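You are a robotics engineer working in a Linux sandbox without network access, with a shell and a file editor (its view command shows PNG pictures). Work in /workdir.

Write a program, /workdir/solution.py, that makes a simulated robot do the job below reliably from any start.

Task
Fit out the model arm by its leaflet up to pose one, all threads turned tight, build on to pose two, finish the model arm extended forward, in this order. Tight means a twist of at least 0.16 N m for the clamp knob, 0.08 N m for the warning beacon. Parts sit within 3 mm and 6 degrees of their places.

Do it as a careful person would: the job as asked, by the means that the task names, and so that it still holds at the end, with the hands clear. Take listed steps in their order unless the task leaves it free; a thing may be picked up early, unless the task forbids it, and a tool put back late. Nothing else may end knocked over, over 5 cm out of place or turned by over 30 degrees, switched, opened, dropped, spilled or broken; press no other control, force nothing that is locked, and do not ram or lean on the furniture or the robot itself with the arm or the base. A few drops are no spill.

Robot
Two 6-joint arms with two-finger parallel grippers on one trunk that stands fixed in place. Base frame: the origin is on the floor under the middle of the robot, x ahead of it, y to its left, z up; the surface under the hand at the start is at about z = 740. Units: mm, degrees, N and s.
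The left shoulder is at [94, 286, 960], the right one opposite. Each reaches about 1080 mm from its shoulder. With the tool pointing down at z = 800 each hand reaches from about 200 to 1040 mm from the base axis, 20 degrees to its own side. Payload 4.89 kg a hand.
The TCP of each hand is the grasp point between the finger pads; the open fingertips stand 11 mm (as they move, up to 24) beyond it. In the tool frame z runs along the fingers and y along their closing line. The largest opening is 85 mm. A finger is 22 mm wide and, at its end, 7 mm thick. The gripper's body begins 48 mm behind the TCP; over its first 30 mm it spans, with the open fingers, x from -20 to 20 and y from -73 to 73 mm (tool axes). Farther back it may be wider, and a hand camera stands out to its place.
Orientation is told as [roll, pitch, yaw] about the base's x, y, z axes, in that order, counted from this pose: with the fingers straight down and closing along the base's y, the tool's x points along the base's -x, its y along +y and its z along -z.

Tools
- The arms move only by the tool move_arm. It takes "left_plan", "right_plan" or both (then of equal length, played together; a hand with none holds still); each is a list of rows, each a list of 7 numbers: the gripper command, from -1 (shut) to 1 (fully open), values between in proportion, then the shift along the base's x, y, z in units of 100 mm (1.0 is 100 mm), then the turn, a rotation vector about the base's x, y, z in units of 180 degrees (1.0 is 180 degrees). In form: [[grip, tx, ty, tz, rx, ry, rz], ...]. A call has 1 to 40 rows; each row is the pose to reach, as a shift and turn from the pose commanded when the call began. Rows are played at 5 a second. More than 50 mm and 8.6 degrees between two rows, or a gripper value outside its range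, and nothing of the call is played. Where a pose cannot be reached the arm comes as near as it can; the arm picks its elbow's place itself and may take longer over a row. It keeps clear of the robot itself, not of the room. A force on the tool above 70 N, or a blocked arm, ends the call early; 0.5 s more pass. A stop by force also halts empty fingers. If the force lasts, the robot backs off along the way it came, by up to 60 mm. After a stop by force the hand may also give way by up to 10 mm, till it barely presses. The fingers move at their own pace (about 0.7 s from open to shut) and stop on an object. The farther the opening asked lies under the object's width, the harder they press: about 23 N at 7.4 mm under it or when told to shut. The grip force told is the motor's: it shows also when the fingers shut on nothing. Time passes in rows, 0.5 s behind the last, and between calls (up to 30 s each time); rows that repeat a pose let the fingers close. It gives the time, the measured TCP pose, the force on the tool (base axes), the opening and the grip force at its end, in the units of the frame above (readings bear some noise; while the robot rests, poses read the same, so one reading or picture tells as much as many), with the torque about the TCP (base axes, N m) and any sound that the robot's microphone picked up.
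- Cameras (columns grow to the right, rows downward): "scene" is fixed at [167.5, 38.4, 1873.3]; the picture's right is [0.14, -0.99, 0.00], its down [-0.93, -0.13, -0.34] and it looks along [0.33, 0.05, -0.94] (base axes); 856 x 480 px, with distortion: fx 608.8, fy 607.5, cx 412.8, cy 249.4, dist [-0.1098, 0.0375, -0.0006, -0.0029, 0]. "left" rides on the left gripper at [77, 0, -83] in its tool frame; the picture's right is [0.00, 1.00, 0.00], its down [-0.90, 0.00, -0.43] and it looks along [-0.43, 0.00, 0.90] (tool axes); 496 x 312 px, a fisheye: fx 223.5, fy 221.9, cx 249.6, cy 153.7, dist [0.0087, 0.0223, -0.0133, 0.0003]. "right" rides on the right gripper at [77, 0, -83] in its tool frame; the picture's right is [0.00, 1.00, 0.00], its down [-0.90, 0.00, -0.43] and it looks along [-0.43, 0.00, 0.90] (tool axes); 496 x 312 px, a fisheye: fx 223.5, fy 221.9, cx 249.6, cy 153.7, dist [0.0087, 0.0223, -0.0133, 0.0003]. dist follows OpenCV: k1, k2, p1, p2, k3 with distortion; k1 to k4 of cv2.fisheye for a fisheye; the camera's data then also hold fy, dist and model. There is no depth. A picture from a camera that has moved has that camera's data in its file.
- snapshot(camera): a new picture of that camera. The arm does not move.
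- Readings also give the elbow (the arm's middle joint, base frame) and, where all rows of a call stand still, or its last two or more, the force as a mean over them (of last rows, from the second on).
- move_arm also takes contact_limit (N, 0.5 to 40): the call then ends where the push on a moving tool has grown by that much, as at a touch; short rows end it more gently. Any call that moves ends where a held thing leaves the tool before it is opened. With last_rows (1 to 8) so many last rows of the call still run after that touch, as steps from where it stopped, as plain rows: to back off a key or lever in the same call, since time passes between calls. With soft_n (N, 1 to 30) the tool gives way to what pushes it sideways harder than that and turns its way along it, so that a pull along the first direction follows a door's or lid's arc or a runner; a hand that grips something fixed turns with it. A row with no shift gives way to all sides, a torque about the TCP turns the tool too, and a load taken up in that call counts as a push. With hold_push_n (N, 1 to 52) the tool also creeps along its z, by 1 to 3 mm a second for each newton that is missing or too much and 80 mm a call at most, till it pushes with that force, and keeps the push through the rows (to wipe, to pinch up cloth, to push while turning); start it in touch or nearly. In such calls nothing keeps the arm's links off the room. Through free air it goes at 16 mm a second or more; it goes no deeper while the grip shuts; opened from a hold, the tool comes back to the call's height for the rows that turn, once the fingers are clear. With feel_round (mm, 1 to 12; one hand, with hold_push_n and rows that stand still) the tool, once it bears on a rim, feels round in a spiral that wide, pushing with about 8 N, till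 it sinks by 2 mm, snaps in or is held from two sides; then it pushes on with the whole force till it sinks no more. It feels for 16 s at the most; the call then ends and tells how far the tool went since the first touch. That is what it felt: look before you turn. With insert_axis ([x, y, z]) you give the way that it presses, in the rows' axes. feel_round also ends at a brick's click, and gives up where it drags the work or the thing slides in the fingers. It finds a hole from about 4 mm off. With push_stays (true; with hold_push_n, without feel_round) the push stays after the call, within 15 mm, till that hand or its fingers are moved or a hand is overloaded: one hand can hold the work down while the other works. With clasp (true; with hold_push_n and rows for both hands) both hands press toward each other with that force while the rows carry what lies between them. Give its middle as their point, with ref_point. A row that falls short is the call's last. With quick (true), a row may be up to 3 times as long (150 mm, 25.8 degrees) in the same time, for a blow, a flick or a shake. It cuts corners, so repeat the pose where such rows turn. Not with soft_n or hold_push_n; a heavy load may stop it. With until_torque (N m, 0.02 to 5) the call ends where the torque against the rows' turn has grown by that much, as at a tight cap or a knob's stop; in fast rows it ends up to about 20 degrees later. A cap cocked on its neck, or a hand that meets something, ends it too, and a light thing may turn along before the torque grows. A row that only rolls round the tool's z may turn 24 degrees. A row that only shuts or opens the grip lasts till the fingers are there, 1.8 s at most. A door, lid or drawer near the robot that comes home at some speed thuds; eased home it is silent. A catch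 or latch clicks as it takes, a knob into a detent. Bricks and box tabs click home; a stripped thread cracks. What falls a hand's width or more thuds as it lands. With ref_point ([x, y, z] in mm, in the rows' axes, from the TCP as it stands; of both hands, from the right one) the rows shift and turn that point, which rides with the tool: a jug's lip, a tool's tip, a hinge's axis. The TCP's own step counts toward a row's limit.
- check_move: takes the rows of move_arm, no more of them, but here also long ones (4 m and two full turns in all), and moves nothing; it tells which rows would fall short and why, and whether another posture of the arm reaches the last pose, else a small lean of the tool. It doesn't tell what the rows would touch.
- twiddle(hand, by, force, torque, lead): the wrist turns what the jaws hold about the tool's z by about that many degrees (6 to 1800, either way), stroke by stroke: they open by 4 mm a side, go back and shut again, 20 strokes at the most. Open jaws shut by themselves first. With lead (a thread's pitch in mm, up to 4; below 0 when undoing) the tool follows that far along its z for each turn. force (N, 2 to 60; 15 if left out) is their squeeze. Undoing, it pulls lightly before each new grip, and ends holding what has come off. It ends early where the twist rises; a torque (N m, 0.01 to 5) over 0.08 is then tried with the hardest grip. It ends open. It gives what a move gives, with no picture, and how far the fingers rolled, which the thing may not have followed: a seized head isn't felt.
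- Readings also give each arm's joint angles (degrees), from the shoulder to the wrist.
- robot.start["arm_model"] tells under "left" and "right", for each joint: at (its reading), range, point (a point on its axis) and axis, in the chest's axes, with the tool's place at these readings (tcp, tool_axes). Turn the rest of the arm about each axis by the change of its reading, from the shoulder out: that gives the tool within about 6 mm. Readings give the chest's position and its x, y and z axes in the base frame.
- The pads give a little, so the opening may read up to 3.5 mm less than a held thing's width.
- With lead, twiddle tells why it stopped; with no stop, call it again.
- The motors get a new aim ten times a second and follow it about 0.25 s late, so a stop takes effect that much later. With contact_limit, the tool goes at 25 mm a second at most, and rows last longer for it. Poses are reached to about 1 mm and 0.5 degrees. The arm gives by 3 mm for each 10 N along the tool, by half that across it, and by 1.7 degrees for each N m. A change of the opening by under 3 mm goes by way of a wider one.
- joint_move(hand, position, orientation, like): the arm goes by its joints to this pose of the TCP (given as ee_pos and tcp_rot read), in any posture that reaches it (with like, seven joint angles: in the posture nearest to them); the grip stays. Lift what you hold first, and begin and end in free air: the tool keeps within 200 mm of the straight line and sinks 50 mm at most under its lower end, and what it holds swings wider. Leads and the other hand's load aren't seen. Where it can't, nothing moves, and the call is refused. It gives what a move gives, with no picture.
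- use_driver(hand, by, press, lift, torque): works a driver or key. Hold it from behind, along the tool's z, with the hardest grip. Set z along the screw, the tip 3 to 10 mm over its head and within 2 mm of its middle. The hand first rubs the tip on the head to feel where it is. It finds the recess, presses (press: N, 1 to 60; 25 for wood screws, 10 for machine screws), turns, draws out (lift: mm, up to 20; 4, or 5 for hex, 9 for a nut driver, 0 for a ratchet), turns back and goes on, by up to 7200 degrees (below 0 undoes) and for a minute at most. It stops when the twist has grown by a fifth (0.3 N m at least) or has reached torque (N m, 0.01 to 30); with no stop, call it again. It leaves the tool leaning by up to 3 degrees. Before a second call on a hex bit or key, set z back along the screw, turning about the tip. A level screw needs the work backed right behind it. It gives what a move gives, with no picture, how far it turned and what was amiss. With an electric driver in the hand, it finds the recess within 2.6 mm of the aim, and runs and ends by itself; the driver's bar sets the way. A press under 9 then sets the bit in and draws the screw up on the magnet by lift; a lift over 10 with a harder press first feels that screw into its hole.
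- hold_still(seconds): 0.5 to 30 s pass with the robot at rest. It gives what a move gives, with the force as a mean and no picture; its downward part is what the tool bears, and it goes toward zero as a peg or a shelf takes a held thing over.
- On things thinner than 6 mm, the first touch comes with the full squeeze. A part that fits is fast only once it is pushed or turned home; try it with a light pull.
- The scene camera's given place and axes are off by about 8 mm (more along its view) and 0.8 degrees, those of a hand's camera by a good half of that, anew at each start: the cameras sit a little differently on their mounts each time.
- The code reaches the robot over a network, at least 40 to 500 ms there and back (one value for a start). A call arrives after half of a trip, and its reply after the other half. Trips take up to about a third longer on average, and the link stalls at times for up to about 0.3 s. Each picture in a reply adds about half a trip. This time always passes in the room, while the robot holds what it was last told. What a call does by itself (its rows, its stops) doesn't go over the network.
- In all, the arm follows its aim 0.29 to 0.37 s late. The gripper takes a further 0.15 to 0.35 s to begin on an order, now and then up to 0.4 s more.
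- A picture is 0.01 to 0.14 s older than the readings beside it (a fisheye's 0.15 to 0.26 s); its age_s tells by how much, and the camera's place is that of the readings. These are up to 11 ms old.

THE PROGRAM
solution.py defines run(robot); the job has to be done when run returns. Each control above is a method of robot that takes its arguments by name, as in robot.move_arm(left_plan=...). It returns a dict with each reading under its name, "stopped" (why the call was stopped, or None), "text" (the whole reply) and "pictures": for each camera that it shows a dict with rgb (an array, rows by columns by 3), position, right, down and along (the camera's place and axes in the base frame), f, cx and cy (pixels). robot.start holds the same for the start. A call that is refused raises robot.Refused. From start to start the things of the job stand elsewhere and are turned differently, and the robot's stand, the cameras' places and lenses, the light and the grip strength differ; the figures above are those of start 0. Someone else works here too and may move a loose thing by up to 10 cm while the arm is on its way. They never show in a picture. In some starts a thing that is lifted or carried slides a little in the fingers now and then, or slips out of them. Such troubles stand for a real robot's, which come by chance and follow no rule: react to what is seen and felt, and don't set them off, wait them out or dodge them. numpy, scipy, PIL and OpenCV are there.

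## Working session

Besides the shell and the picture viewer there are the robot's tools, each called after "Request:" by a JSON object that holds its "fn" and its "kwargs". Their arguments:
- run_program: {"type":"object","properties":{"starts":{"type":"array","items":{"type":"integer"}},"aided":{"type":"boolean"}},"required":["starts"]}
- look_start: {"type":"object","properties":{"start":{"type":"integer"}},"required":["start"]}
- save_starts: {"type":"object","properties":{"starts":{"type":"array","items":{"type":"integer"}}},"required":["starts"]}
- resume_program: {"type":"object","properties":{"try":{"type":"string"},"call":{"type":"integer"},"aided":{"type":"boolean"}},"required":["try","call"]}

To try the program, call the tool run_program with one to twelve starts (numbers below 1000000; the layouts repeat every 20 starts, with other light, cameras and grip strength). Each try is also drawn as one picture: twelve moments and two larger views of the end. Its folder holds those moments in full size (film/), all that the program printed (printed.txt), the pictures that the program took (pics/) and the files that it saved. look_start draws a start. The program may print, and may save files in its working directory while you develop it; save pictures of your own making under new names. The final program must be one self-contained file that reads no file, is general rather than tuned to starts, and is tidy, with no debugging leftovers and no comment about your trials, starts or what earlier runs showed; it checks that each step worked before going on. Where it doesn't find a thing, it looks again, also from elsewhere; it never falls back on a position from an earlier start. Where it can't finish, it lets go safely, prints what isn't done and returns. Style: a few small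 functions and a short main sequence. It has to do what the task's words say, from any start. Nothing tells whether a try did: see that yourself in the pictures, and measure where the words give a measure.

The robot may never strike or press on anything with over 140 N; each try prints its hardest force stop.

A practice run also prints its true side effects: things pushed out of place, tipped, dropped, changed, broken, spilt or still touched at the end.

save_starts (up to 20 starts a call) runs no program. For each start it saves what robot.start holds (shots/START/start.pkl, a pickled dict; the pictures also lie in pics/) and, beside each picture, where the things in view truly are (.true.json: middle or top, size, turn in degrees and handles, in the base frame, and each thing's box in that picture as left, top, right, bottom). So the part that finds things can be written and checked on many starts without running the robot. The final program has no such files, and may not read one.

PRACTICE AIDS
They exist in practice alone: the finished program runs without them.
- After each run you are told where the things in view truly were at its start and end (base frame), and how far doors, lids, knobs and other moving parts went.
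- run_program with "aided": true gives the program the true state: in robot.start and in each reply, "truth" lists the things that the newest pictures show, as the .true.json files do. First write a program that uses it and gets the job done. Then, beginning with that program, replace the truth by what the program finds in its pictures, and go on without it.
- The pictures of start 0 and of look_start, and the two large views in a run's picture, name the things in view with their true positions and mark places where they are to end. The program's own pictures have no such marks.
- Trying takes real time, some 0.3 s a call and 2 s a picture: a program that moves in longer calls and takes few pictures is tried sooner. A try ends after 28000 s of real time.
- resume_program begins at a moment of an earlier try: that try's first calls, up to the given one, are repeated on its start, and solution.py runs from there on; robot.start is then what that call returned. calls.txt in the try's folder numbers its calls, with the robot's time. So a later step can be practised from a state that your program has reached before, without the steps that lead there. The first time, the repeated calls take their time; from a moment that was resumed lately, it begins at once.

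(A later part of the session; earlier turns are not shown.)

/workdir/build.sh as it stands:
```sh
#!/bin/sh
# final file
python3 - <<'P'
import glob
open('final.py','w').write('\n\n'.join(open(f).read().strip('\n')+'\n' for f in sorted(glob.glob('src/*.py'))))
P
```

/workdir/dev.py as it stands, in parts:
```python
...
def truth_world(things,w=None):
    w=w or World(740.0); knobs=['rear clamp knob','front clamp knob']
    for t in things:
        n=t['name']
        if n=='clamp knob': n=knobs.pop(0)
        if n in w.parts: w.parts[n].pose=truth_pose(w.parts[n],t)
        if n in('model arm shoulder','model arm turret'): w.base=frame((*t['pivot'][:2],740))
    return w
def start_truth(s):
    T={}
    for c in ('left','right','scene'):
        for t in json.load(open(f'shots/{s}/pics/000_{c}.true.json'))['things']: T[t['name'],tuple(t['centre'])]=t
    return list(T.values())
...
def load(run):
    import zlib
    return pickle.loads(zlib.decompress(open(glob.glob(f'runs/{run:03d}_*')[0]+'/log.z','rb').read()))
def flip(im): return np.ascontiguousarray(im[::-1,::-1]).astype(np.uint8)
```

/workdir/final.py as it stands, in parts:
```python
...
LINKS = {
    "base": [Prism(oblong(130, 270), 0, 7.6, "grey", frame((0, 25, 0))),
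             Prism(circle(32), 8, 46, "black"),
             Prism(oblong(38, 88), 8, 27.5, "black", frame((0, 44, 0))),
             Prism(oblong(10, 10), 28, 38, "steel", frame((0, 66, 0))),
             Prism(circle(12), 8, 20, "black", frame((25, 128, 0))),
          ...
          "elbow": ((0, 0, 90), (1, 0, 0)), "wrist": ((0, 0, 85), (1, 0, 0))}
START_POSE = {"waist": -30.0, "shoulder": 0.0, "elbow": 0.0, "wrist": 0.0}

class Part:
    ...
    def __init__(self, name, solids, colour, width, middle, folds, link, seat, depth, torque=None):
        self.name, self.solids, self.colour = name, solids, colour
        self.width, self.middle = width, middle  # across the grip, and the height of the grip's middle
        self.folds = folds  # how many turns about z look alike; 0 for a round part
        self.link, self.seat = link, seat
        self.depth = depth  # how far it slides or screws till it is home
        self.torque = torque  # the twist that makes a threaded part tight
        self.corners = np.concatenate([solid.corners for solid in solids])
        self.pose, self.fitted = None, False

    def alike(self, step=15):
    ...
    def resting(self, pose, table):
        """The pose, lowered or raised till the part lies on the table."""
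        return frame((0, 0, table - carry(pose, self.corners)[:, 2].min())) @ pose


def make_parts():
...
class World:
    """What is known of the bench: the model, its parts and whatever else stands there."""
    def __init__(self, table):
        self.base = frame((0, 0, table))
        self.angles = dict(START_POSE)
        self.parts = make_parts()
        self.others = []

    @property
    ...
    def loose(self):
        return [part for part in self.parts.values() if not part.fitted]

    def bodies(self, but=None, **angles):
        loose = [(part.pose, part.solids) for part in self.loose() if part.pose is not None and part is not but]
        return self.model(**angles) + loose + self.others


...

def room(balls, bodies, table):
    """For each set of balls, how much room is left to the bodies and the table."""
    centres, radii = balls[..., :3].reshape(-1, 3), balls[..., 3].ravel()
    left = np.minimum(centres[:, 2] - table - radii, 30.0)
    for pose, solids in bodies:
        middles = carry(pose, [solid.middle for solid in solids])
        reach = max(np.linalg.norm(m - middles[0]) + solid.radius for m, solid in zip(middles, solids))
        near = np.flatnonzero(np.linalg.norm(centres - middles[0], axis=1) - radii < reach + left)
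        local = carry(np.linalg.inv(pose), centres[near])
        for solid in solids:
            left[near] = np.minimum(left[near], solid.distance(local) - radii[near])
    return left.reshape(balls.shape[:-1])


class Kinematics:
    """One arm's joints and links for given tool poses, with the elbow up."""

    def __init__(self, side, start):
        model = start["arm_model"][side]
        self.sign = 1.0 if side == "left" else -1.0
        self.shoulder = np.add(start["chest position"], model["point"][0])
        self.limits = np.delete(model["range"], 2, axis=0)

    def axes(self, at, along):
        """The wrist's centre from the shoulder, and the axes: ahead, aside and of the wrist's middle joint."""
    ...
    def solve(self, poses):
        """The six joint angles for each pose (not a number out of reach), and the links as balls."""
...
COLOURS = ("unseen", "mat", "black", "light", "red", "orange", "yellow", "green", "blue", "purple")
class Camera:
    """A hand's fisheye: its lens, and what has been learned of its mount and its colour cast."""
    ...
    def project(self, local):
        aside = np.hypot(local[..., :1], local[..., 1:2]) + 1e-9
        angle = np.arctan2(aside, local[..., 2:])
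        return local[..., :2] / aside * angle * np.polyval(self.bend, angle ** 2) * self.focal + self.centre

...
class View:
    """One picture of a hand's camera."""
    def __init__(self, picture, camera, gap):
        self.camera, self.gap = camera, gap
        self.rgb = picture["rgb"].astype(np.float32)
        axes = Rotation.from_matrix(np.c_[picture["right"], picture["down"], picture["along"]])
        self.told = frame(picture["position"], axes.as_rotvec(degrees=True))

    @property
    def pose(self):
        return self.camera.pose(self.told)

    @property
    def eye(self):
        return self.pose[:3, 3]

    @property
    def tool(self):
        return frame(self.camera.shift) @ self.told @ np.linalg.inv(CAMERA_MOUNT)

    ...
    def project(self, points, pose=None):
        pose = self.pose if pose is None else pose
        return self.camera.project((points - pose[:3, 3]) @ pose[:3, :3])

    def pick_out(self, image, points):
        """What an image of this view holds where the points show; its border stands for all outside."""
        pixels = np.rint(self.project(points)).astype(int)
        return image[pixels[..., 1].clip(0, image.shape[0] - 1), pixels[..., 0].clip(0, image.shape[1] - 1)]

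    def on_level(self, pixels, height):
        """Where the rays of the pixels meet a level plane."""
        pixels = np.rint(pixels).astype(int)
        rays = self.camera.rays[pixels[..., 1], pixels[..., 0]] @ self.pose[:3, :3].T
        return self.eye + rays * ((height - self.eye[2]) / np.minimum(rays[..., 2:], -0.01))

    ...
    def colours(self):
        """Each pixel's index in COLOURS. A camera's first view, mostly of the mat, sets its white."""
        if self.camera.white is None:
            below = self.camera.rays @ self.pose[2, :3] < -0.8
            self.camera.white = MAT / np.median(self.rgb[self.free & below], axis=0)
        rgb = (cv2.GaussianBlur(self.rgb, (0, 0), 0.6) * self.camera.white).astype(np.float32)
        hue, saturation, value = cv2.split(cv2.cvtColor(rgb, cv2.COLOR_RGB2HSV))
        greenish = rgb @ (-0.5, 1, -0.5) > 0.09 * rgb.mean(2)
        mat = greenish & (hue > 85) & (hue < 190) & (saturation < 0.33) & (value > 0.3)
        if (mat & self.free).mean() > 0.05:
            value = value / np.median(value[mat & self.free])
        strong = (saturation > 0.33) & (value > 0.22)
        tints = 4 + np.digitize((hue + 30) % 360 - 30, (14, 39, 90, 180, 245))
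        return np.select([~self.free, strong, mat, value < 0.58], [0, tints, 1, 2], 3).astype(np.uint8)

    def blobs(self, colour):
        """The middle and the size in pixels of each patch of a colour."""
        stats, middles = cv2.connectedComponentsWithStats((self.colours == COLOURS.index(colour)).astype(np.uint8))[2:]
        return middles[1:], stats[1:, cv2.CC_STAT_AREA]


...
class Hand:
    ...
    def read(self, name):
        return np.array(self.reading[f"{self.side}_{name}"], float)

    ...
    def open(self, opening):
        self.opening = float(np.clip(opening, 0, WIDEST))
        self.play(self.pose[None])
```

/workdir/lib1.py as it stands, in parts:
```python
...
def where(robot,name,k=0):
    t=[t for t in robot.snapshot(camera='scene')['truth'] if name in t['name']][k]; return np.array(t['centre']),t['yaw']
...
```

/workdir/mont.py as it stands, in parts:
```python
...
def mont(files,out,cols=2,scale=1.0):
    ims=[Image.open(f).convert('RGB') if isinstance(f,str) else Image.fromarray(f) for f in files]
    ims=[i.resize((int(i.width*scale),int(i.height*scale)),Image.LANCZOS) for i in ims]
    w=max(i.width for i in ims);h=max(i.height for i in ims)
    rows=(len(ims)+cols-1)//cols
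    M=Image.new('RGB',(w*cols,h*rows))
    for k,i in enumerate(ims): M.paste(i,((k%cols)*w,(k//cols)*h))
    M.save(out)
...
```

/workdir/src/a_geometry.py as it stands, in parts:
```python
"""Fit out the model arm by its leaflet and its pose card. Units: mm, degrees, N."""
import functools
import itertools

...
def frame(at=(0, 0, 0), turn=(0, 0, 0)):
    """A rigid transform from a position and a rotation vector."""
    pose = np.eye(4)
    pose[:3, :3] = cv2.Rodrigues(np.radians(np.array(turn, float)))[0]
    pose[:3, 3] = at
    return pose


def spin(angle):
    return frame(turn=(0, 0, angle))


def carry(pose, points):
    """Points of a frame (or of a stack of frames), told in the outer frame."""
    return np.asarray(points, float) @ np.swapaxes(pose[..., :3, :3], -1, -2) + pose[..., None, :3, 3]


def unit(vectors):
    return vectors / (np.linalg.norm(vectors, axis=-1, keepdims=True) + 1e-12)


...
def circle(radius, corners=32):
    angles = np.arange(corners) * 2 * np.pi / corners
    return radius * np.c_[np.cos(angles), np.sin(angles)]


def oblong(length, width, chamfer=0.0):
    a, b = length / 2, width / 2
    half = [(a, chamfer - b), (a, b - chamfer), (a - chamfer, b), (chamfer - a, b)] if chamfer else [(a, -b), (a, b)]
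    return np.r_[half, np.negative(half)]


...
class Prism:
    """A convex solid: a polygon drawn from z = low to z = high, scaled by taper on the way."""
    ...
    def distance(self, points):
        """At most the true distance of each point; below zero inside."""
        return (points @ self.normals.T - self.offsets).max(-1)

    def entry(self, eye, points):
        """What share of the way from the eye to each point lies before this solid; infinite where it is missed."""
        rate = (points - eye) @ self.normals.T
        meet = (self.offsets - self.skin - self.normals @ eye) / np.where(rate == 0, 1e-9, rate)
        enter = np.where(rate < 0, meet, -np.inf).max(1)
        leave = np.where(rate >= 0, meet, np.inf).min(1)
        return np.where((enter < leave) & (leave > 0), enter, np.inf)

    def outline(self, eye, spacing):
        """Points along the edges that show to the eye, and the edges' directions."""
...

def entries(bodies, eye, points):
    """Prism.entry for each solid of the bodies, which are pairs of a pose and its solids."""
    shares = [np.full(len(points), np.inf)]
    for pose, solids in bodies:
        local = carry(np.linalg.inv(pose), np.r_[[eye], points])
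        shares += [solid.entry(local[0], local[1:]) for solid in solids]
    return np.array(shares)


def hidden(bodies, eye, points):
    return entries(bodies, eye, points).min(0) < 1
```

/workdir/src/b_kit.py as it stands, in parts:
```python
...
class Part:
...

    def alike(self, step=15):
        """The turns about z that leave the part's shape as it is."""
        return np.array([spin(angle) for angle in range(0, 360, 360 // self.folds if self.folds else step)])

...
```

View /workdir/v/a.png

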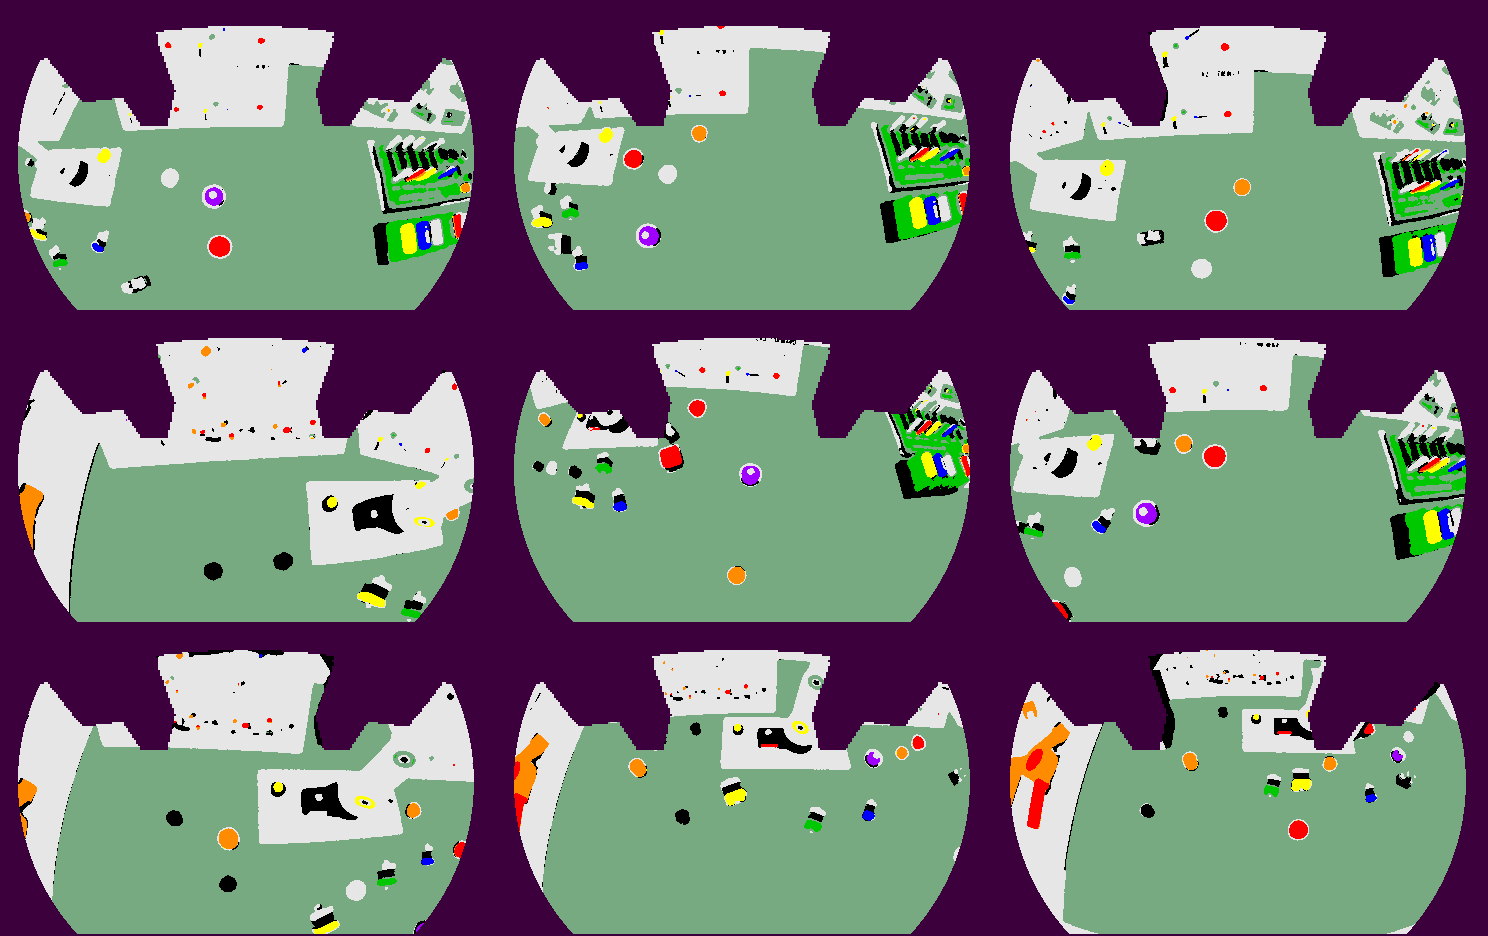

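```bash
cd /workdir; sed -i 's/value < 0.58\]/value < 0.63]/' src/d_seeing.py; cat > src/d_spot.py <<'E'
# ---------------------------------------------------------------- finding things by their colours

def likeness(expected):
    """How well each of COLOURS agrees with what a surface is expected to show."""
    agrees = {"around": {"mat": 1.0, "light": 0.6, "black": 0.3}, "black": {"black": 1.0, "light": 0.2},
              "light": {"light": 1.0, "black": 0.3}, "steel": {"light": 1.0, "black": 0.6},
              "grey": {"light": 1.0}, "beige": {"light": 1.0, "yellow": 0.5}}.get(expected, {expected: 1.0})
    return np.array([agrees.get(colour, 0.0) for colour in COLOURS])


def sketch(bodies, eye, cells):
    """Dots on the bodies as the eye sees them, and in a ring round them, by their expected colour."""
    corners = np.concatenate([carry(pose, solid.corners) for pose, solids in bodies for solid in solids])
    middle = (corners.min(0) + corners.max(0)) / 2
    radius = np.linalg.norm(corners - middle, axis=1).max()
    across = np.linalg.svd([middle - eye])[2][1:]
    steps = np.linspace(-1, 1, cells) * radius * (1 + 8 / cells)
    dots = middle + np.dstack(np.meshgrid(steps, steps)).reshape(-1, 2) @ across
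    shares = entries(bodies, eye, dots)
    colours = np.array([None] + [solid.colour for _, solids in bodies for solid in solids])[shares.argmin(0)]
    hit = np.isfinite(shares.min(0))
    dots[hit] = eye + shares.min(0)[hit, None] * (dots[hit] - eye)
    apart = cv2.distanceTransform((~hit).reshape(cells, cells).astype(np.uint8), cv2.DIST_L2, 3).ravel()
    colours[(apart > 1.5) & (apart < 3.2)] = "around"
    return {colour: dots[colours == colour] for colour in set(colours) - {None}}


def match(views, bodies, shifts, others=(), cells=22):
    """For each shift of the bodies, how well the views' colours agree with them, from 0 to 1."""
    agreed, seen, shown = {}, {}, 0.0
    for view in views:
        sketched = sketch(bodies, view.eye, cells)
        for colour, dots in sketched.items():
            open_dots = dots[~hidden(others, view.eye, dots)]
            found = view.pick_out(view.colours, open_dots + shifts[:, None])
            agreed[colour] = agreed.get(colour, 0) + likeness(colour)[found].sum(1)
            seen[colour] = seen.get(colour, 0) + (found > 0).sum(1)
            shown = shown + (found > 0).sum(1) / sum(map(len, sketched.values()))
    weights = np.array([np.sqrt(count + 1) for count in seen.values()])
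    means = np.array([agreed[colour] / (count + 1) for colour, count in seen.items()])
    return np.exp((weights * np.log(0.95 * means + 0.05)).sum(0) / weights.sum(0)) * np.minimum(shown / 0.7, 1)


def best_match(views, place, poses, reach, others=(), cells=22):
    """Of the poses, shifted level by up to reach, the one where place(pose) agrees best: its score and it."""
    steps = np.linspace(-reach, reach, 7)
    shifts = np.array([(x, y, 0) for x in steps for y in steps])
    scores = np.array([match(views, place(pose), shifts, others, cells) for pose in poses])
    which, shift = np.unravel_index(scores.argmax(), scores.shape)
    return scores.max(), frame(shifts[shift]) @ poses[which]


def patches(views, colour, height, size):
    """Places at a height where a view shows a patch of the colour, about that many mm across."""
    found = []
    for view in views:
        middles, areas = view.blobs(colour)
        points = view.on_level(middles, height)
        distances = np.linalg.norm(points - view.eye, axis=1)
        across = np.sqrt(areas) * distances / view.camera.focal[0]
        keep = (areas > 5) & (across > 0.25 * size) & (across < 2 * size) & (distances < 700)
        found += zip(distances[keep], points[keep])
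    places = []
    for _, point in sorted(found, key=lambda pair: pair[0]):
        if all(np.linalg.norm(point - place) > 12 for place in places):
            places.append(point)
    return places


def views_of(views, point, others=(), count=3):
    """The nearest views that show the point."""
    showing = [view for view in views
               if view.pick_out(view.free, point) and not hidden(others, view.eye, point[None])[0]]
    return sorted(showing, key=lambda view: np.linalg.norm(view.eye - point))[:count]


def spot_base(world, views):
    """The base's pose, starting from the yellow collar of the stop button; None if it doesn't show."""
    collar = next(solid for solid in LINKS["base"] if solid.colour == "yellow").middle
    found = [(0.0, None)]
    for point in patches(views, "yellow", world.table + collar[2], 30):
        poses = [frame(point) @ spin(yaw) @ frame(-collar) for yaw in range(-20, 21, 10)]
        near = views_of(views, poses[2][:3, 3])
        if near and match(near[:1], [(poses[2], LINKS["base"])], np.zeros((1, 3)))[0] > 0.25:
            found.append(best_match(near, world.model, poses, 12, cells=60))
    score, pose = max(found, key=lambda pair: pair[0])
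    return pose if score > 0.6 else None


def part_candidates(world, part, views):
    """Each place where the part may lie, as a score and a pose."""
    model = world.model()
    mark = next(solid for solid in part.solids if solid.colour == part.colour).middle
    found = []
    for rank, rest in enumerate(part.rests if part.dropped else part.rests[:1]):
        rest = frame(-carry(rest, [mark])[0] * (1, 1, 0)) @ rest
        yaws = range(0, 360 if rest[2, 2] < 0.9 else 360 // part.folds if part.folds else 1, 15)
        for point in patches(views, part.colour, world.table + carry(rest, [mark])[0, 2], part.width):
            near = views_of(views, point, model)
            if near and world.is_free(point):
                poses = [frame((*point[:2], world.floor(point))) @ spin(yaw) @ rest for yaw in yaws]
                score, pose = best_match(near, lambda pose: [(pose, part.solids)], poses, 9, model)
                found.append((score - 0.02 * bool(rank), pose))
    return found


def spot_parts(world, views):
    """Give each loose part the best place that no other part explains better."""
    found = [(score, part, pose) for part in world.loose() for score, pose in part_candidates(world, part, views)]
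    for part in world.loose():
        part.pose = None
    taken = []
    for score, part, pose in sorted(found, key=lambda entry: -entry[0]):
        centre = carry(pose, [part.centre])[0]
        if part.pose is None and score > 0.5 and all(np.linalg.norm((centre - other)[:2]) > 22 for other in taken):
            part.pose = pose
            taken.append(centre)


def map_clutter(world, views):
    """Mark as clutter every wide patch of the table where no view shows the mat."""
    x, y = np.meshgrid(np.arange(0, 1400, CELL), np.arange(-900, 900, CELL), indexing="ij")
    cells = np.dstack([x, y, np.full(x.shape, world.table)])
    shown = np.array([view.pick_out(view.colours, cells) for view in views])
    mat = (shown == 1).sum(0) > 0.25 * (shown > 0).sum(0)
    plate = LINKS["base"][0].distance(carry(np.linalg.inv(world.base), cells.reshape(-1, 3))).reshape(x.shape) < 25
    covered = ((~mat | (shown == 0).all(0)) & ~plate & (x > 330)).astype(np.uint8)
    covered = cv2.morphologyEx(covered, cv2.MORPH_CLOSE, np.ones((3, 3)))
    covered = cv2.morphologyEx(covered, cv2.MORPH_OPEN, np.ones((19, 19)))
    world.apart = CELL * (cv2.distanceTransform(1 - covered, cv2.DIST_L2, 5)
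                          - cv2.distanceTransform(covered, cv2.DIST_L2, 5))
E
cat > src/d_tfit.py <<'E'
# ---------------------------------------------------------------- measuring by edges

def outlines(view, bodies, others, pixels=2.5):
    """For each body, points on its edges that the view shows and their directions, in the body's frame."""
    samples = []
    for pose, solids in bodies:
        eye = carry(np.linalg.inv(pose), [view.eye])[0]
        edges = [solid.outline(eye, pixels * np.linalg.norm(solid.middle - eye) / view.camera.focal[0])
                 for solid in solids if solid.colour]
        points, directions = (np.concatenate(lists) for lists in zip(*edges))
        placed = carry(pose, points)
        shown = view.pick_out(view.camera.lit, placed) & ~hidden([*bodies, *others, *view.gripper], view.eye, placed)
        samples.append((points[shown], directions[shown]))
    return samples


def edge_normals(view, pose, points, directions):
    """The pixels of edge points, and the unit vectors across the edges in the picture."""
    pixels = view.project(carry(pose, points))
    along = unit(view.project(carry(pose, points + 0.1 * directions)) - pixels)
    return pixels, along[..., ::-1] * (-1, 1)


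def edge_strength(view, pixels, normals, steps):
    """How much the colour changes across the edges, at that many pixels beside them."""
    def colour(across, along):
        at = pixels[:, None] + across[:, None] * normals[:, None] + along * normals[:, None, ::-1] * (-1, 1)
        return cv2.remap(view.rgb, at.astype(np.float32), None, cv2.INTER_CUBIC)
    return np.linalg.norm(sum(colour(steps + 0.75, k) - colour(steps - 0.75, k) for k in (-0.7, 0, 0.7)) / 3, axis=2)


def find_edges(view, pixels, normals, reach):
    """The nearest strong edge across each pixel, and how far it may be trusted."""
    steps = np.arange(-reach - 0.25, reach + 0.3, 0.25)
    strength = edge_strength(view, pixels, normals, steps)
    before, here, after = strength[:, :-2], strength[:, 1:-1], strength[:, 2:]
    nearness = np.exp(-(steps[1:-1] / reach) ** 2)
    merit = np.where((here >= before) & (here > after), np.minimum(here, 80) * nearness, 0)
    best = np.arange(len(pixels)), merit.argmax(1)
    between = (before - after)[best] / np.minimum((before - 2 * here + after)[best], -1e-6)
    trust = np.clip((here[best] - 7) / 25, 0, 1) * (merit[best] > 0)
    return pixels + (steps[1:-1][best[1]] + 0.125 * between.clip(-1, 1))[:, None] * normals, trust


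def fit(views, place, spread, others=(), reaches=(4, 3, 2, 1.5, 1.5), stand=lambda x, view: view.pose, start=None):
    """The numbers x, each expected within its spread of 0, that lay the edges of place(x) on those in the views.

    Also gives the share of the edges that were found there.
    """
    x = np.zeros(len(spread)) if start is None else np.array(start, float)
    prior = 2.0 / np.square(spread)
    for reach in reaches:
        bodies, seen = place(x), []
        for view in views:
            view = view.moved(stand(x, view))
            for index, (points, directions) in enumerate(outlines(view, bodies, others)):
                if len(points):
                    pixels, normals = edge_normals(view, bodies[index][0], points, directions)
                    seen.append((view, index, points, normals, *find_edges(view, pixels, normals, reach)))
        if not seen:
            return x, 0.0

        def misses(x):
            placed = place(x)
            return np.concatenate([((view.project(carry(placed[index][0], points), stand(x, view)) - found)
                                    * normals).sum(1) for view, index, points, normals, found, _ in seen])

        trust, miss = np.concatenate([entry[-1] for entry in seen]), misses(x)
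        slopes = np.transpose([(misses(x + step) - miss) / 0.01 for step in 0.01 * np.eye(len(x))])
        change = np.zeros(len(x))
        for _ in range(10):
            weighted = slopes.T * trust / (1 + ((miss + slopes @ change) / (0.25 * reach)) ** 2)
            change = -np.linalg.solve(weighted @ slopes + np.diag(prior), weighted @ miss + prior * x)
        x = x + change
    return x, np.mean((trust > 0) & (abs(miss + slopes @ change) < 1))


def edge_scores(views, solids, poses, others=()):
    """For each of the poses, which lie near the middle one, how strong the solids' edges show there."""
    total, count = np.zeros(len(poses)), 1
    for view in views:
        points, directions = outlines(view, [(poses[len(poses) // 2], solids)], others, pixels=4)[0]
        for chunk in np.array_split(np.arange(len(poses)), len(poses) // 50 + 1) if len(points) else ():
            pixels, normals = edge_normals(view, poses[chunk], points, directions)
            strength = edge_strength(view, pixels.reshape(-1, 2), normals.reshape(-1, 2), np.zeros(1))
            total[chunk] += np.tanh(strength / 25).reshape(len(chunk), -1).sum(1)
        count += len(points)
    return total / count


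def calibrate(world, views, reaches, freedom=1.0):
    """Fit the base, its joints, the cameras' mounts and the offset between the arms to the views."""
    cameras = list(dict.fromkeys(view.camera for view in views))

    def base(x):
        return frame(x[:3]) @ world.base @ spin(x[3])

    def angles(x):
        return {name: angle + change for (name, angle), change in zip(world.angles.items(), x[4:8])}

    def mounting(x, camera):
        index = cameras.index(camera)
        return x[11 + 6 * index:17 + 6 * index], x[8:11] * index

    spread = [15, 15, 3, 5, 3, 3, 3, 3] + [0.7] * 3 + [2 * freedom, 2 * freedom, 3 * freedom, 0.3, 0.3, 0.3] * 2
    x, share = fit(views, lambda x: world.model(base(x), **angles(x)), spread, reaches=reaches,
                   stand=lambda x, view: view.camera.pose(view.told, *mounting(x, view.camera)),
                   start=np.r_[np.zeros(8), cameras[1].shift, cameras[0].mount, cameras[1].mount])
    world.base, world.angles = base(x), angles(x)
    for camera in cameras:
        camera.mount, camera.shift = mounting(x, camera)
    return share
E
python3 - <<'E'
a=open('/workdir/src/d_seeing.py').read()
a=a.replace('''        self.told = frame(picture["position"], axes.as_rotvec(degrees=True))

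    @property
    def pose(self):
        return self.camera.pose(self.told)
''','''        self.told = frame(picture["position"], axes.as_rotvec(degrees=True))
        self.trial = None

    @property
    def pose(self):
        return self.camera.pose(self.told) if self.trial is None else self.trial

    def moved(self, pose):
        """The same picture, supposed to be taken from that pose."""
        view = copy.copy(self)
        view.trial = pose
        return view
''')
open('/workdir/src/d_seeing.py','w').write(a)
g=open('/workdir/src/a_geometry.py').read().replace("import functools\n","import copy\nimport functools\n"); open('/workdir/src/a_geometry.py','w').write(g)
b=open('/workdir/src/b_kit.py').read()
b=b.replace('''        self.pose, self.fitted = None, False
''','''        self.centre = (self.corners.min(0) + self.corners.max(0)) / 2
        self.rests = self.find_rests()
        self.pose, self.fitted, self.dropped = None, False, False

    def find_rests(self):
        """The ways that the part can lie on a table, the usual one first: upright, or on its side if it can't."""
        sizes = [np.ptp(solid.corners, axis=0).prod() for solid in self.solids]
        weight = np.average([solid.middle for solid in self.solids], axis=0, weights=sizes)
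        rests = []
        for side in (0, 90) if self.folds == 2 else (0,):
            tilts = np.array([frame(turn=(0, tilt, 0)) @ spin(side) for tilt in range(-6, 187, 2)])
            heights = -carry(tilts, self.corners - weight)[..., 2].min(1)
            for index in range(3, len(tilts) - 3):
                stable = heights[index] <= heights[index - 3:index + 4].min()
                on_end = abs(tilts[index, 2, 2]) > 0.99
                narrow = np.ptp(self.corners[carry(tilts[index], self.corners - weight)[:, 2] < 0.1 - heights[index]],
                                axis=0)[:2].max() < 12
                if stable and not (on_end and (side or narrow)):
                    rests.append(self.resting(tilts[index], 0.0))
        return rests
''')
b=b.replace('''        self.others = []
''','''        self.apart = np.full((1, 1), 1000.0)  # for each cell of the table, how far it is from any clutter
''')
b=b.replace("        return self.model(**angles) + loose + self.others\n",'''        return self.model(**angles) + loose + [(np.eye(4), TRUNK)]

    def floor(self, point):
        """The height of what a thing at this place lies on: the table or the base's plate."""
        local = carry(np.linalg.inv(self.base), [point]) * (1, 1, 0) + (0, 0, 4)
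        return self.table + 8.0 * (LINKS["base"][0].distance(local)[0] < 0)

    def from_clutter(self, points):
        cells = np.rint((points[..., :2] + (0, 900)) / CELL).astype(int).clip(0, np.subtract(self.apart.shape, 1))
        return self.apart[cells[..., 0], cells[..., 1]]

    def is_free(self, point):
        return point[0] > 200 and self.from_clutter(point) > -5

    def room(self, balls, bodies):
        """How much room each ball has, up to 30 mm. Clutter is taken to rise steeply, like a leaning card."""
        centres, radii = balls[..., :3].reshape(-1, 3), balls[..., 3].ravel()
        heights = centres[:, 2] - self.table
        over_clutter = np.maximum(0.9 * self.from_clutter(centres) + 0.42 * heights, heights - 290)
        left = np.minimum(np.minimum(heights, over_clutter) - radii, 30.0)
        for pose, solids in bodies:
            middles = carry(pose, [solid.middle for solid in solids])
            reach = max(np.linalg.norm(middle - middles[0]) + solid.radius for middle, solid in zip(middles, solids))
            near = np.flatnonzero(np.linalg.norm(centres - middles[0], axis=1) - radii < reach + left)
            local = carry(np.linalg.inv(pose), centres[near])
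            for solid in solids:
                beyond = np.linalg.norm(local - solid.middle, axis=1) - solid.radius - radii[near]
                close = beyond < left[near]
                gaps = np.maximum(solid.distance(local[close]) - radii[near[close]], beyond[close])
                left[near[close]] = np.minimum(left[near[close]], gaps)
        return left.reshape(balls.shape[:-1])
''')
b=b.replace('''START_POSE = {''','''TRUNK = [Prism(oblong(340, 1000), 0, 1000)]
CELL = 4.0  # of the map of the table
START_POSE = {''')
open('/workdir/src/b_kit.py','w').write(b)
c=open('/workdir/src/c_arm.py').read()
c=c.replace(c[c.index('def room('):c.index('class Kinematics')],'')
open('/workdir/src/c_arm.py','w').write(c)
E
./build.sh; cat >> dev.py <<'E'
def views_from(L):
    st=L[0][2]; cams={h:Camera(st['pictures'][h]) for h in('left','right')}; last=st; V=[]
    for i,(n,k,o) in enumerate(L[1:]):
        if n=='snapshot':
            if k['camera']!='scene':
                v=View(o['pictures'][k['camera']],cams[k['camera']],min(85,last[k['camera']+'_finger_gap'])); v.side=k['camera']; v.call=i+1; v.truth=o.get('truth'); v.last=last; V.append(v)
        elif 'left_ee_pos' in o: last=o
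    return V,cams
def overlay(v,bodies,sc=3,box=None,others=()):
    im=cv2.resize(v.rgb.astype(np.uint8),None,fx=sc,fy=sc,interpolation=cv2.INTER_CUBIC)
    for (pose,_),(P,_) in zip(bodies,outlines(v,bodies,others)):
        for u,w in (v.project(carry(pose,P))+.5)*sc-.5: cv2.circle(im,(int(round(u)),int(round(w))),1,(255,0,255),-1)
    if box is not None:
        c=v.project(np.array(box[0],float)); x,y=np.clip(((c-box[1])*sc).astype(int),0,None); im=im[y:y+2*box[1]*sc,x:x+2*box[1]*sc]
    return flip(im)
E
cat > t.py <<'E'
from dev import *
import final
for p in make_parts().values(): print(p.name,[(round(float(np.degrees(np.arccos(r[2,2])))),round(float(r[2,3]),1)) for r in p.rests],end='; ')
V,cams=views_from(load(13)); S=[v for v in V if v.tool[2,3]>1110]; w=World(740.)
t=time.time(); w.base=spot_base(w,S); print(w.base,time.time()-t)
t=time.time(); print(calibrate(w,S,(6,4,3,2,1.5)),w.base[:3,3],w.angles,[(c.mount,c.shift) for c in cams.values()],time.time()-t)
t=time.time(); print(calibrate(w,V,(4,3,2,1.5,1.5)),w.base[:3,3],w.angles,[(c.mount,c.shift) for c in cams.values()],time.time()-t)
map_clutter(w,S); tw=truth_world(start_truth(0))
for p in w.loose():
    t=time.time(); c=sorted(part_candidates(w,p,S),key=lambda e:-e[0]); print(p.name,len(c),[(round(float(s),2),(T-tw.parts[p.name].pose)[:2,3].round()) for s,T in c[:4]],round(time.time()-t,1))
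im=np.clip(128+w.apart,0,255).astype(np.uint8); im[abs(w.apart)<5]=255
mont([flip(im)]+[overlay(v,w.model(),1) for v in V[:8]],'v/a.png',3,1)
E
python3 t.py
```

```text
rear clamp knob [(0, 0.0), (90, 14.0), (180, 20.0)]; front clamp knob [(0, 0.0), (90, 14.0), (180, 20.0)]; red motor [(0, 0.0), (90, 17.5), (180, 36.0)]; stop button [(0, 0.0), (72, 12.4), (90, 16.8), (180, 24.0)]; warning beacon [(0, 0.0), (92, 14.7), (180, 41.0)]; yellow motor [(40, 11.2), (90, 17.5), (148, 38.3)]; white encoder [(0, 0.0), (90, 16.0), (180, 14.5)]; green motor [(90, 14.0)]; orange encoder [(0, 0.0), (90, 13.0), (180, 14.5)]; blue motor [(90, 10.0), (180, 34.0)]; force sensor [(0, 0.0), (90, 17.9), (150, 23.2)]; model hand [(0, 0.0), (90, 20.8), (180, 46.0), (90, 12.8)]; [[  1.     0.     0.   666.82]
 [  0.     1.     0.   130.18]
 [  0.     0.     1.   740.  ]
 [  0.     0.     0.     1.  ]] 6.993726015090942
0.8824708454810496 [670.05 129.28 737.07] {'waist': np.float64(-30.202229351291965), 'shoulder': np.float64(-0.31234637191702697), 'elbow': np.float64(0.07882391688554849), 'wrist': np.float64(-0.029582166794340267)} [(array([ 0.64, -1.15, -1.6 , -0.14,  0.03, -0.01]), array([ 0., -0.,  0.])), (array([-0.63,  1.66, -1.06, -0.02,  0.02, -0.18]), array([ 0.16, -0.08,  0.14]))] 1.2142128944396973
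0.8667931003341461 [670.51 129.76 739.64] {'waist': np.float64(-29.930543428891514), 'shoulder': np.float64(0.06615151012065212), 'elbow': np.float64(-0.08269760767048609), 'wrist': np.float64(-0.11678393895344695)} [(array([-0.06, -0.3 , -3.94, -0.23,  0.13,  0.03]), array([ 0., -0.,  0.])), (array([-1.08,  1.46, -2.29, -0.09,  0.13, -0.13]), array([ 0.75, -0.  ,  0.69]))] 2.051635980606079
rear clamp knob 77 [(0.83, array([0., 1.])), (0.8, array([  61., -197.])), (0.72, array([ 317., -337.])), (0.71, array([  347., -1069.]))] 1.4
front clamp knob 77 [(0.83, array([-60., 196.])), (0.8, array([ 1., -2.])), (0.72, array([ 257., -142.])), (0.71, array([ 287., -874.]))] 1.4
red motor 7 [(0.76, array([-0., -3.])), (0.62, array([ -98., -602.])), (0.62, array([-100., -604.])), (0.38, array([   34., -1003.]))] 0.6
stop button 12 [(0.93, array([ 1., -0.])), (0.72, array([ 98., 604.])), (0.72, array([ 99., 605.])), (0.6, array([106., 617.]))] 0.3
warning beacon 10 [(0.77, array([ 0., -2.])), (0.62, array([  -18., -1402.])), (0.59, array([  74., -651.])), (0.58, array([  72., -649.]))] 0.2
yellow motor 15 [(0.63, array([  -35., -1138.])), (0.61, array([-14.,  -0.])), (0.57, array([  -41., -1131.])), (0.52, array([  -40., -1142.]))] 5.6
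white encoder 60 [(0.97, array([ 1., -2.])), (0.91, array([4., 0.])), (0.66, array([ 184., -394.])), (0.66, array([ 175., -396.]))] 0.9
green motor 38 [(0.76, array([0., 0.])), (0.58, array([ 234., -841.])), (0.51, array([ -16., -754.])), (0.49, array([ 158., -903.]))] 13.8
orange encoder 13 [(0.95, array([ 1., -1.])), (0.83, array([-70., 653.])), (0.8, array([ -85., -761.])), (0.71, array([ -35., -628.]))] 0.2
blue motor 6 [(0.87, array([1., 0.])), (0.65, array([   92., -1050.])), (0.49, array([ 164., -810.])), (0.45, array([ 122., -816.]))] 2.0
force sensor 2 [(0.85, array([ 1., -1.])), (0.73, array([ 5., -2.]))] 0.1
model hand 52 [(0.88, array([ 1., -0.])), (0.68, array([-132.,  285.])), (0.65, array([-126.,  174.])), (0.62, array([148., 126.]))] 6.7
```

View /workdir/v/a.png

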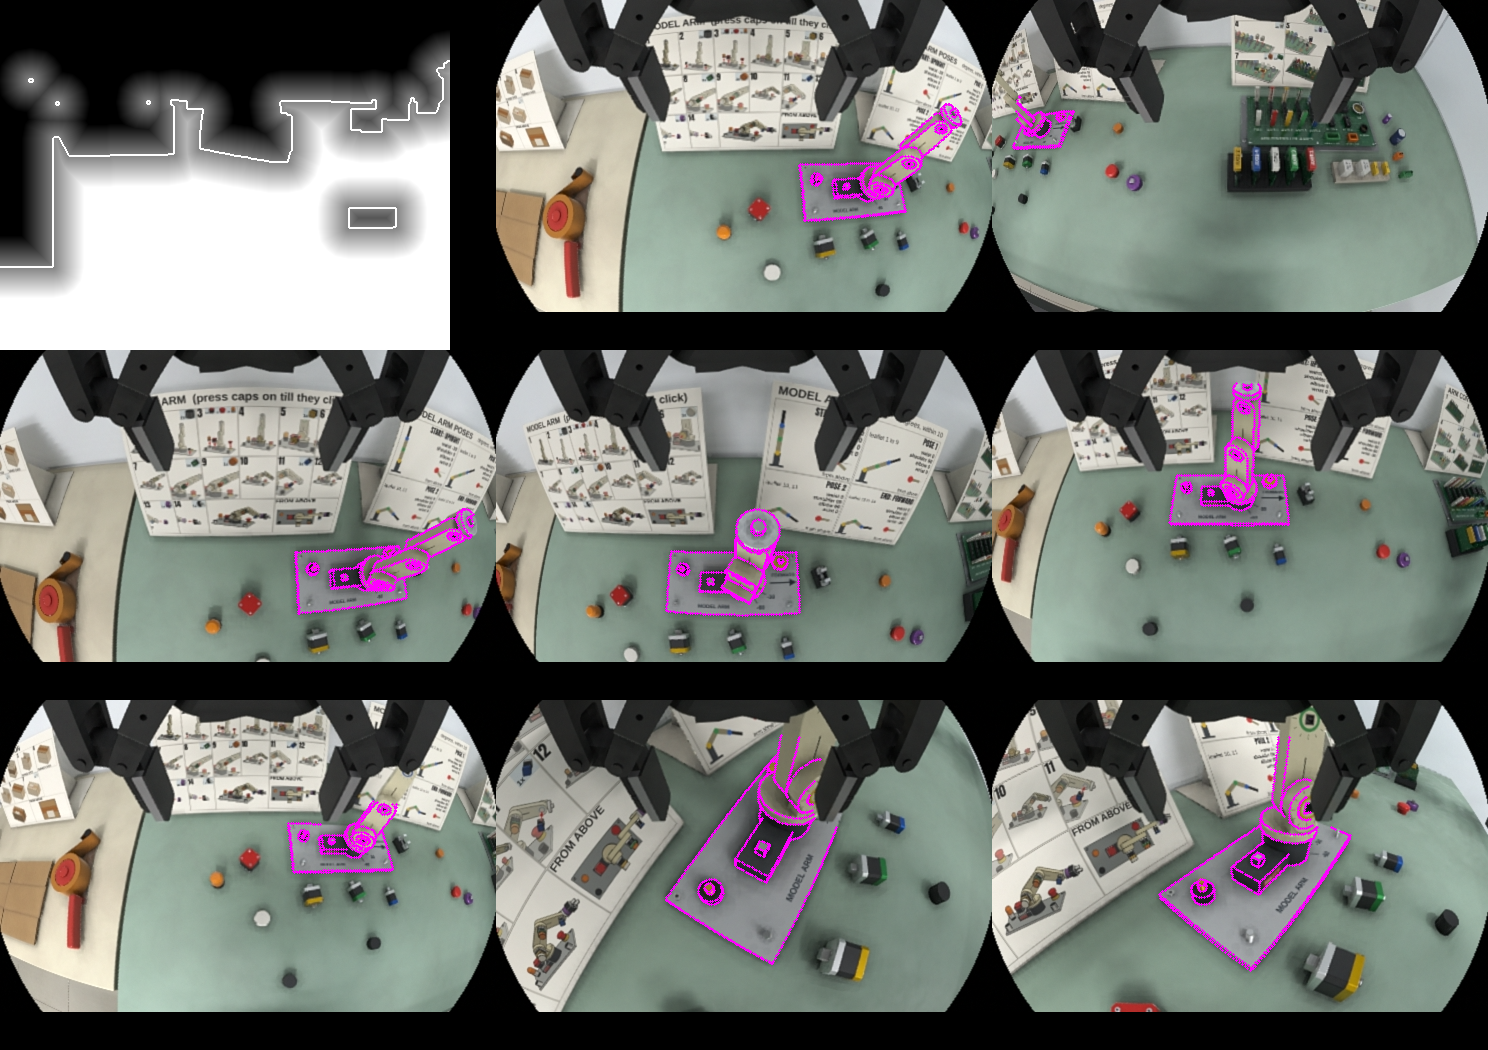

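```bash
cd /workdir; python3 - <<'E'
a=open('src/a_geometry.py').read()
old=a[a.index('def entries('):a.index('def hidden(')]
new='''def entries(bodies, eye, points):
    """Prism.entry for each solid of the bodies, which are pairs of a pose and its solids; row 0 is for no solid."""
    shares = np.full((1 + sum(len(solids) for _, solids in bodies), len(points)), np.inf)
    rows = iter(shares[1:])
    for pose, solids in bodies:
        local = carry(np.linalg.inv(pose), np.r_[[eye], points])
        rays = unit(local[1:] - local[0])
        for solid, row in zip(solids, rows):
            towards = solid.middle - local[0]
            near = towards @ towards - (rays @ towards) ** 2 < solid.radius ** 2
            if near.any():
                row[near] = solid.entry(local[0], local[1:][near])
    return shares


'''
open('src/a_geometry.py','w').write(a.replace(old,new))
b=open('src/b_kit.py').read()
old=b[b.index('    def find_rests(self):'):b.index('    def alike(')]
new='''    def find_rests(self):
        """The ways that the part can lie on a table, the usual one first: upright, or on its side if it can't."""
        rests = []
        for side in (0, 90) if self.folds == 2 else (0,):
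            tilts = np.array([frame(turn=(0, tilt, 0)) @ spin(side) for tilt in range(-16, 197, 2)])
            heights = -carry(tilts, self.corners - self.centre)[..., 2].min(1)
            rests += [self.resting(tilts[k], 0.0) for k in range(8 + bool(side), len(tilts) - 8 - bool(side))
                      if heights[k] <= heights[k - 8:k + 9].min()]
        return rests

'''
open('src/b_kit.py','w').write(b.replace(old,new).replace('''        return point[0] > 200 and self.from_clutter(point) > -5
''','''        """Whether a loose part may lie there: on the bench round the model, not in clutter or in the model itself."""
        local = carry(np.linalg.inv(self.base), [point])
        return (point[0] > 200 and np.linalg.norm(local) < 640 and self.from_clutter(point) > 0
                and min(solid.distance(local * (1, 1, 0) + (0, 0, 14))[0] for solid in LINKS["base"]) > 5)
'''))
s=open('src/d_spot.py').read()
s=s.replace('''    mat = (shown == 1).sum(0) > 0.25 * (shown > 0).sum(0)
''','''    mat = (shown == 1).sum(0) > 0.3 * (shown > 0).sum(0)
''').replace('''    covered = ((~mat | (shown == 0).all(0)) & ~plate & (x > 330)).astype(np.uint8)
    covered = cv2.morphologyEx(covered, cv2.MORPH_CLOSE, np.ones((3, 3)))
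''','''    covered = (cv2.blur(1.0 * (~mat & ~plate & (x > 330)), (9, 9)) > 0.5).astype(np.uint8)
''').replace('''    mat = (shown == 1).sum(0) > 0.3''','''    mat = (shown == 1).sum(0) > 0.6''')
s=s.replace('''    apart = cv2.distanceTransform((~hit).reshape(cells, cells).astype(np.uint8), cv2.DIST_L2, 3).ravel()
    colours[(apart > 1.5) & (apart < 3.2)] = "around"
    return {colour: dots[colours == colour] for colour in set(colours) - {None}}
''','''    grids = {colour: (colours == colour).reshape(cells, cells).astype(np.uint8) for colour in set(colours) - {None}}
    depths = {colour: cv2.distanceTransform(grid, cv2.DIST_L2, 3).ravel() for colour, grid in grids.items()}
    sketched = {colour: dots[depth > min(1.5, depth.max() - 0.5)] for colour, depth in depths.items()}
    apart = cv2.distanceTransform((~hit).reshape(cells, cells).astype(np.uint8), cv2.DIST_L2, 3).ravel()
    return {**sketched, "around": dots[(apart > 2.5) & (apart < 4.2)]}
''').replace('cells=22','cells=30').replace('(1 + 8 / cells)','(1 + 10 / cells)').replace('cells=60','cells=50')
open('src/d_spot.py','w').write(s)
E
./build.sh; sed -i 's/^mont.*/mont([flip(im)]+[flip(PAL[v.colours]) for v in V[:2]],"v\/a.png",3,1)/; s/for s,T in c\[:4\]/for s,T in c[:3]/; s/,w.angles,/,/' t.py; python3 t.py
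```

```text
rear clamp knob [(0, 0.0), (90, 14.0), (180, 20.0)]; front clamp knob [(0, 0.0), (90, 14.0), (180, 20.0)]; red motor [(0, 0.0), (90, 17.5), (180, 36.0)]; stop button [(0, 0.0), (72, 12.4), (180, 24.0)]; warning beacon [(0, 0.0), (92, 14.7), (180, 41.0)]; yellow motor [(0, 10.0), (90, 17.5), (148, 38.3), (180, 42.0)]; white encoder [(0, 0.0), (90, 16.0), (180, 14.5)]; green motor [(0, 10.0), (90, 14.0), (180, 42.0)]; orange encoder [(0, 0.0), (90, 13.0), (180, 14.5)]; blue motor [(0, 10.0), (90, 10.0), (180, 34.0)]; force sensor [(0, 0.0), (90, 17.9), (150, 23.2), (180, 24.0)]; model hand [(0, 0.0), (106, 26.3), (180, 46.0), (106, 18.6)]; [[  1.     0.     0.   666.82]
 [  0.     1.     0.   130.18]
 [  0.     0.     1.   740.  ]
 [  0.     0.     0.     1.  ]] 1.8990991115570068
0.8824708454810496 [670.05 129.28 737.07] [(array([ 0.64, -1.15, -1.6 , -0.14,  0.03, -0.01]), array([ 0., -0.,  0.])), (array([-0.63,  1.66, -1.06, -0.02,  0.02, -0.18]), array([ 0.16, -0.08,  0.14]))] 1.0622713565826416
0.8667931003341461 [670.51 129.76 739.64] [(array([-0.06, -0.3 , -3.94, -0.23,  0.13,  0.03]), array([ 0., -0.,  0.])), (array([-1.08,  1.46, -2.29, -0.09,  0.13, -0.13]), array([ 0.75, -0.  ,  0.69]))] 1.7931549549102783
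rear clamp knob 34 [(0.92, array([3., 1.])), (0.92, array([  61., -194.])), (0.74, array([ 305., -343.]))] 0.7
front clamp knob 34 [(0.92, array([-57., 196.])), (0.92, array([1., 1.])), (0.74, array([ 245., -148.]))] 0.7
red motor 3 [(0.78, array([ 3., -0.])), (0.67, array([-100., -604.])), (0.64, array([-101., -605.]))] 0.2
stop button 4 [(0.96, array([ 1., -0.])), (0.76, array([ 99., 605.])), (0.75, array([101., 604.]))] 0.1
warning beacon 3 [(0.79, array([ 0., -2.])), (0.68, array([  72., -652.])), (0.68, array([  74., -651.]))] 0.1
yellow motor 7 [(0.53, array([-30.,  -5.])), (0.51, array([ 142., -217.])), (0.51, array([-29., -12.]))] 0.6
white encoder 35 [(0.99, array([1., 1.])), (0.97, array([4., 0.])), (0.7, array([ 184., -391.]))] 0.5
green motor 4 [(0.51, array([-20., -11.])), (0.51, array([-22.,  -8.])), (0.48, array([-18., -16.]))] 0.4
orange encoder 2 [(0.96, array([ 1., -1.])), (0.85, array([-70., 653.]))] 0.1
blue motor 5 [(0.51, array([-28.,  -7.])), (0.43, array([-28.,  -5.])), (0.35, array([-31.,   7.]))] 0.3
force sensor 2 [(0.98, array([ 1., -1.])), (0.83, array([ 5., -2.]))] 0.1
model hand 18 [(0.97, array([ 1., -3.])), (0.85, array([-126.,  174.])), (0.85, array([-132.,  285.]))] 1.7
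```

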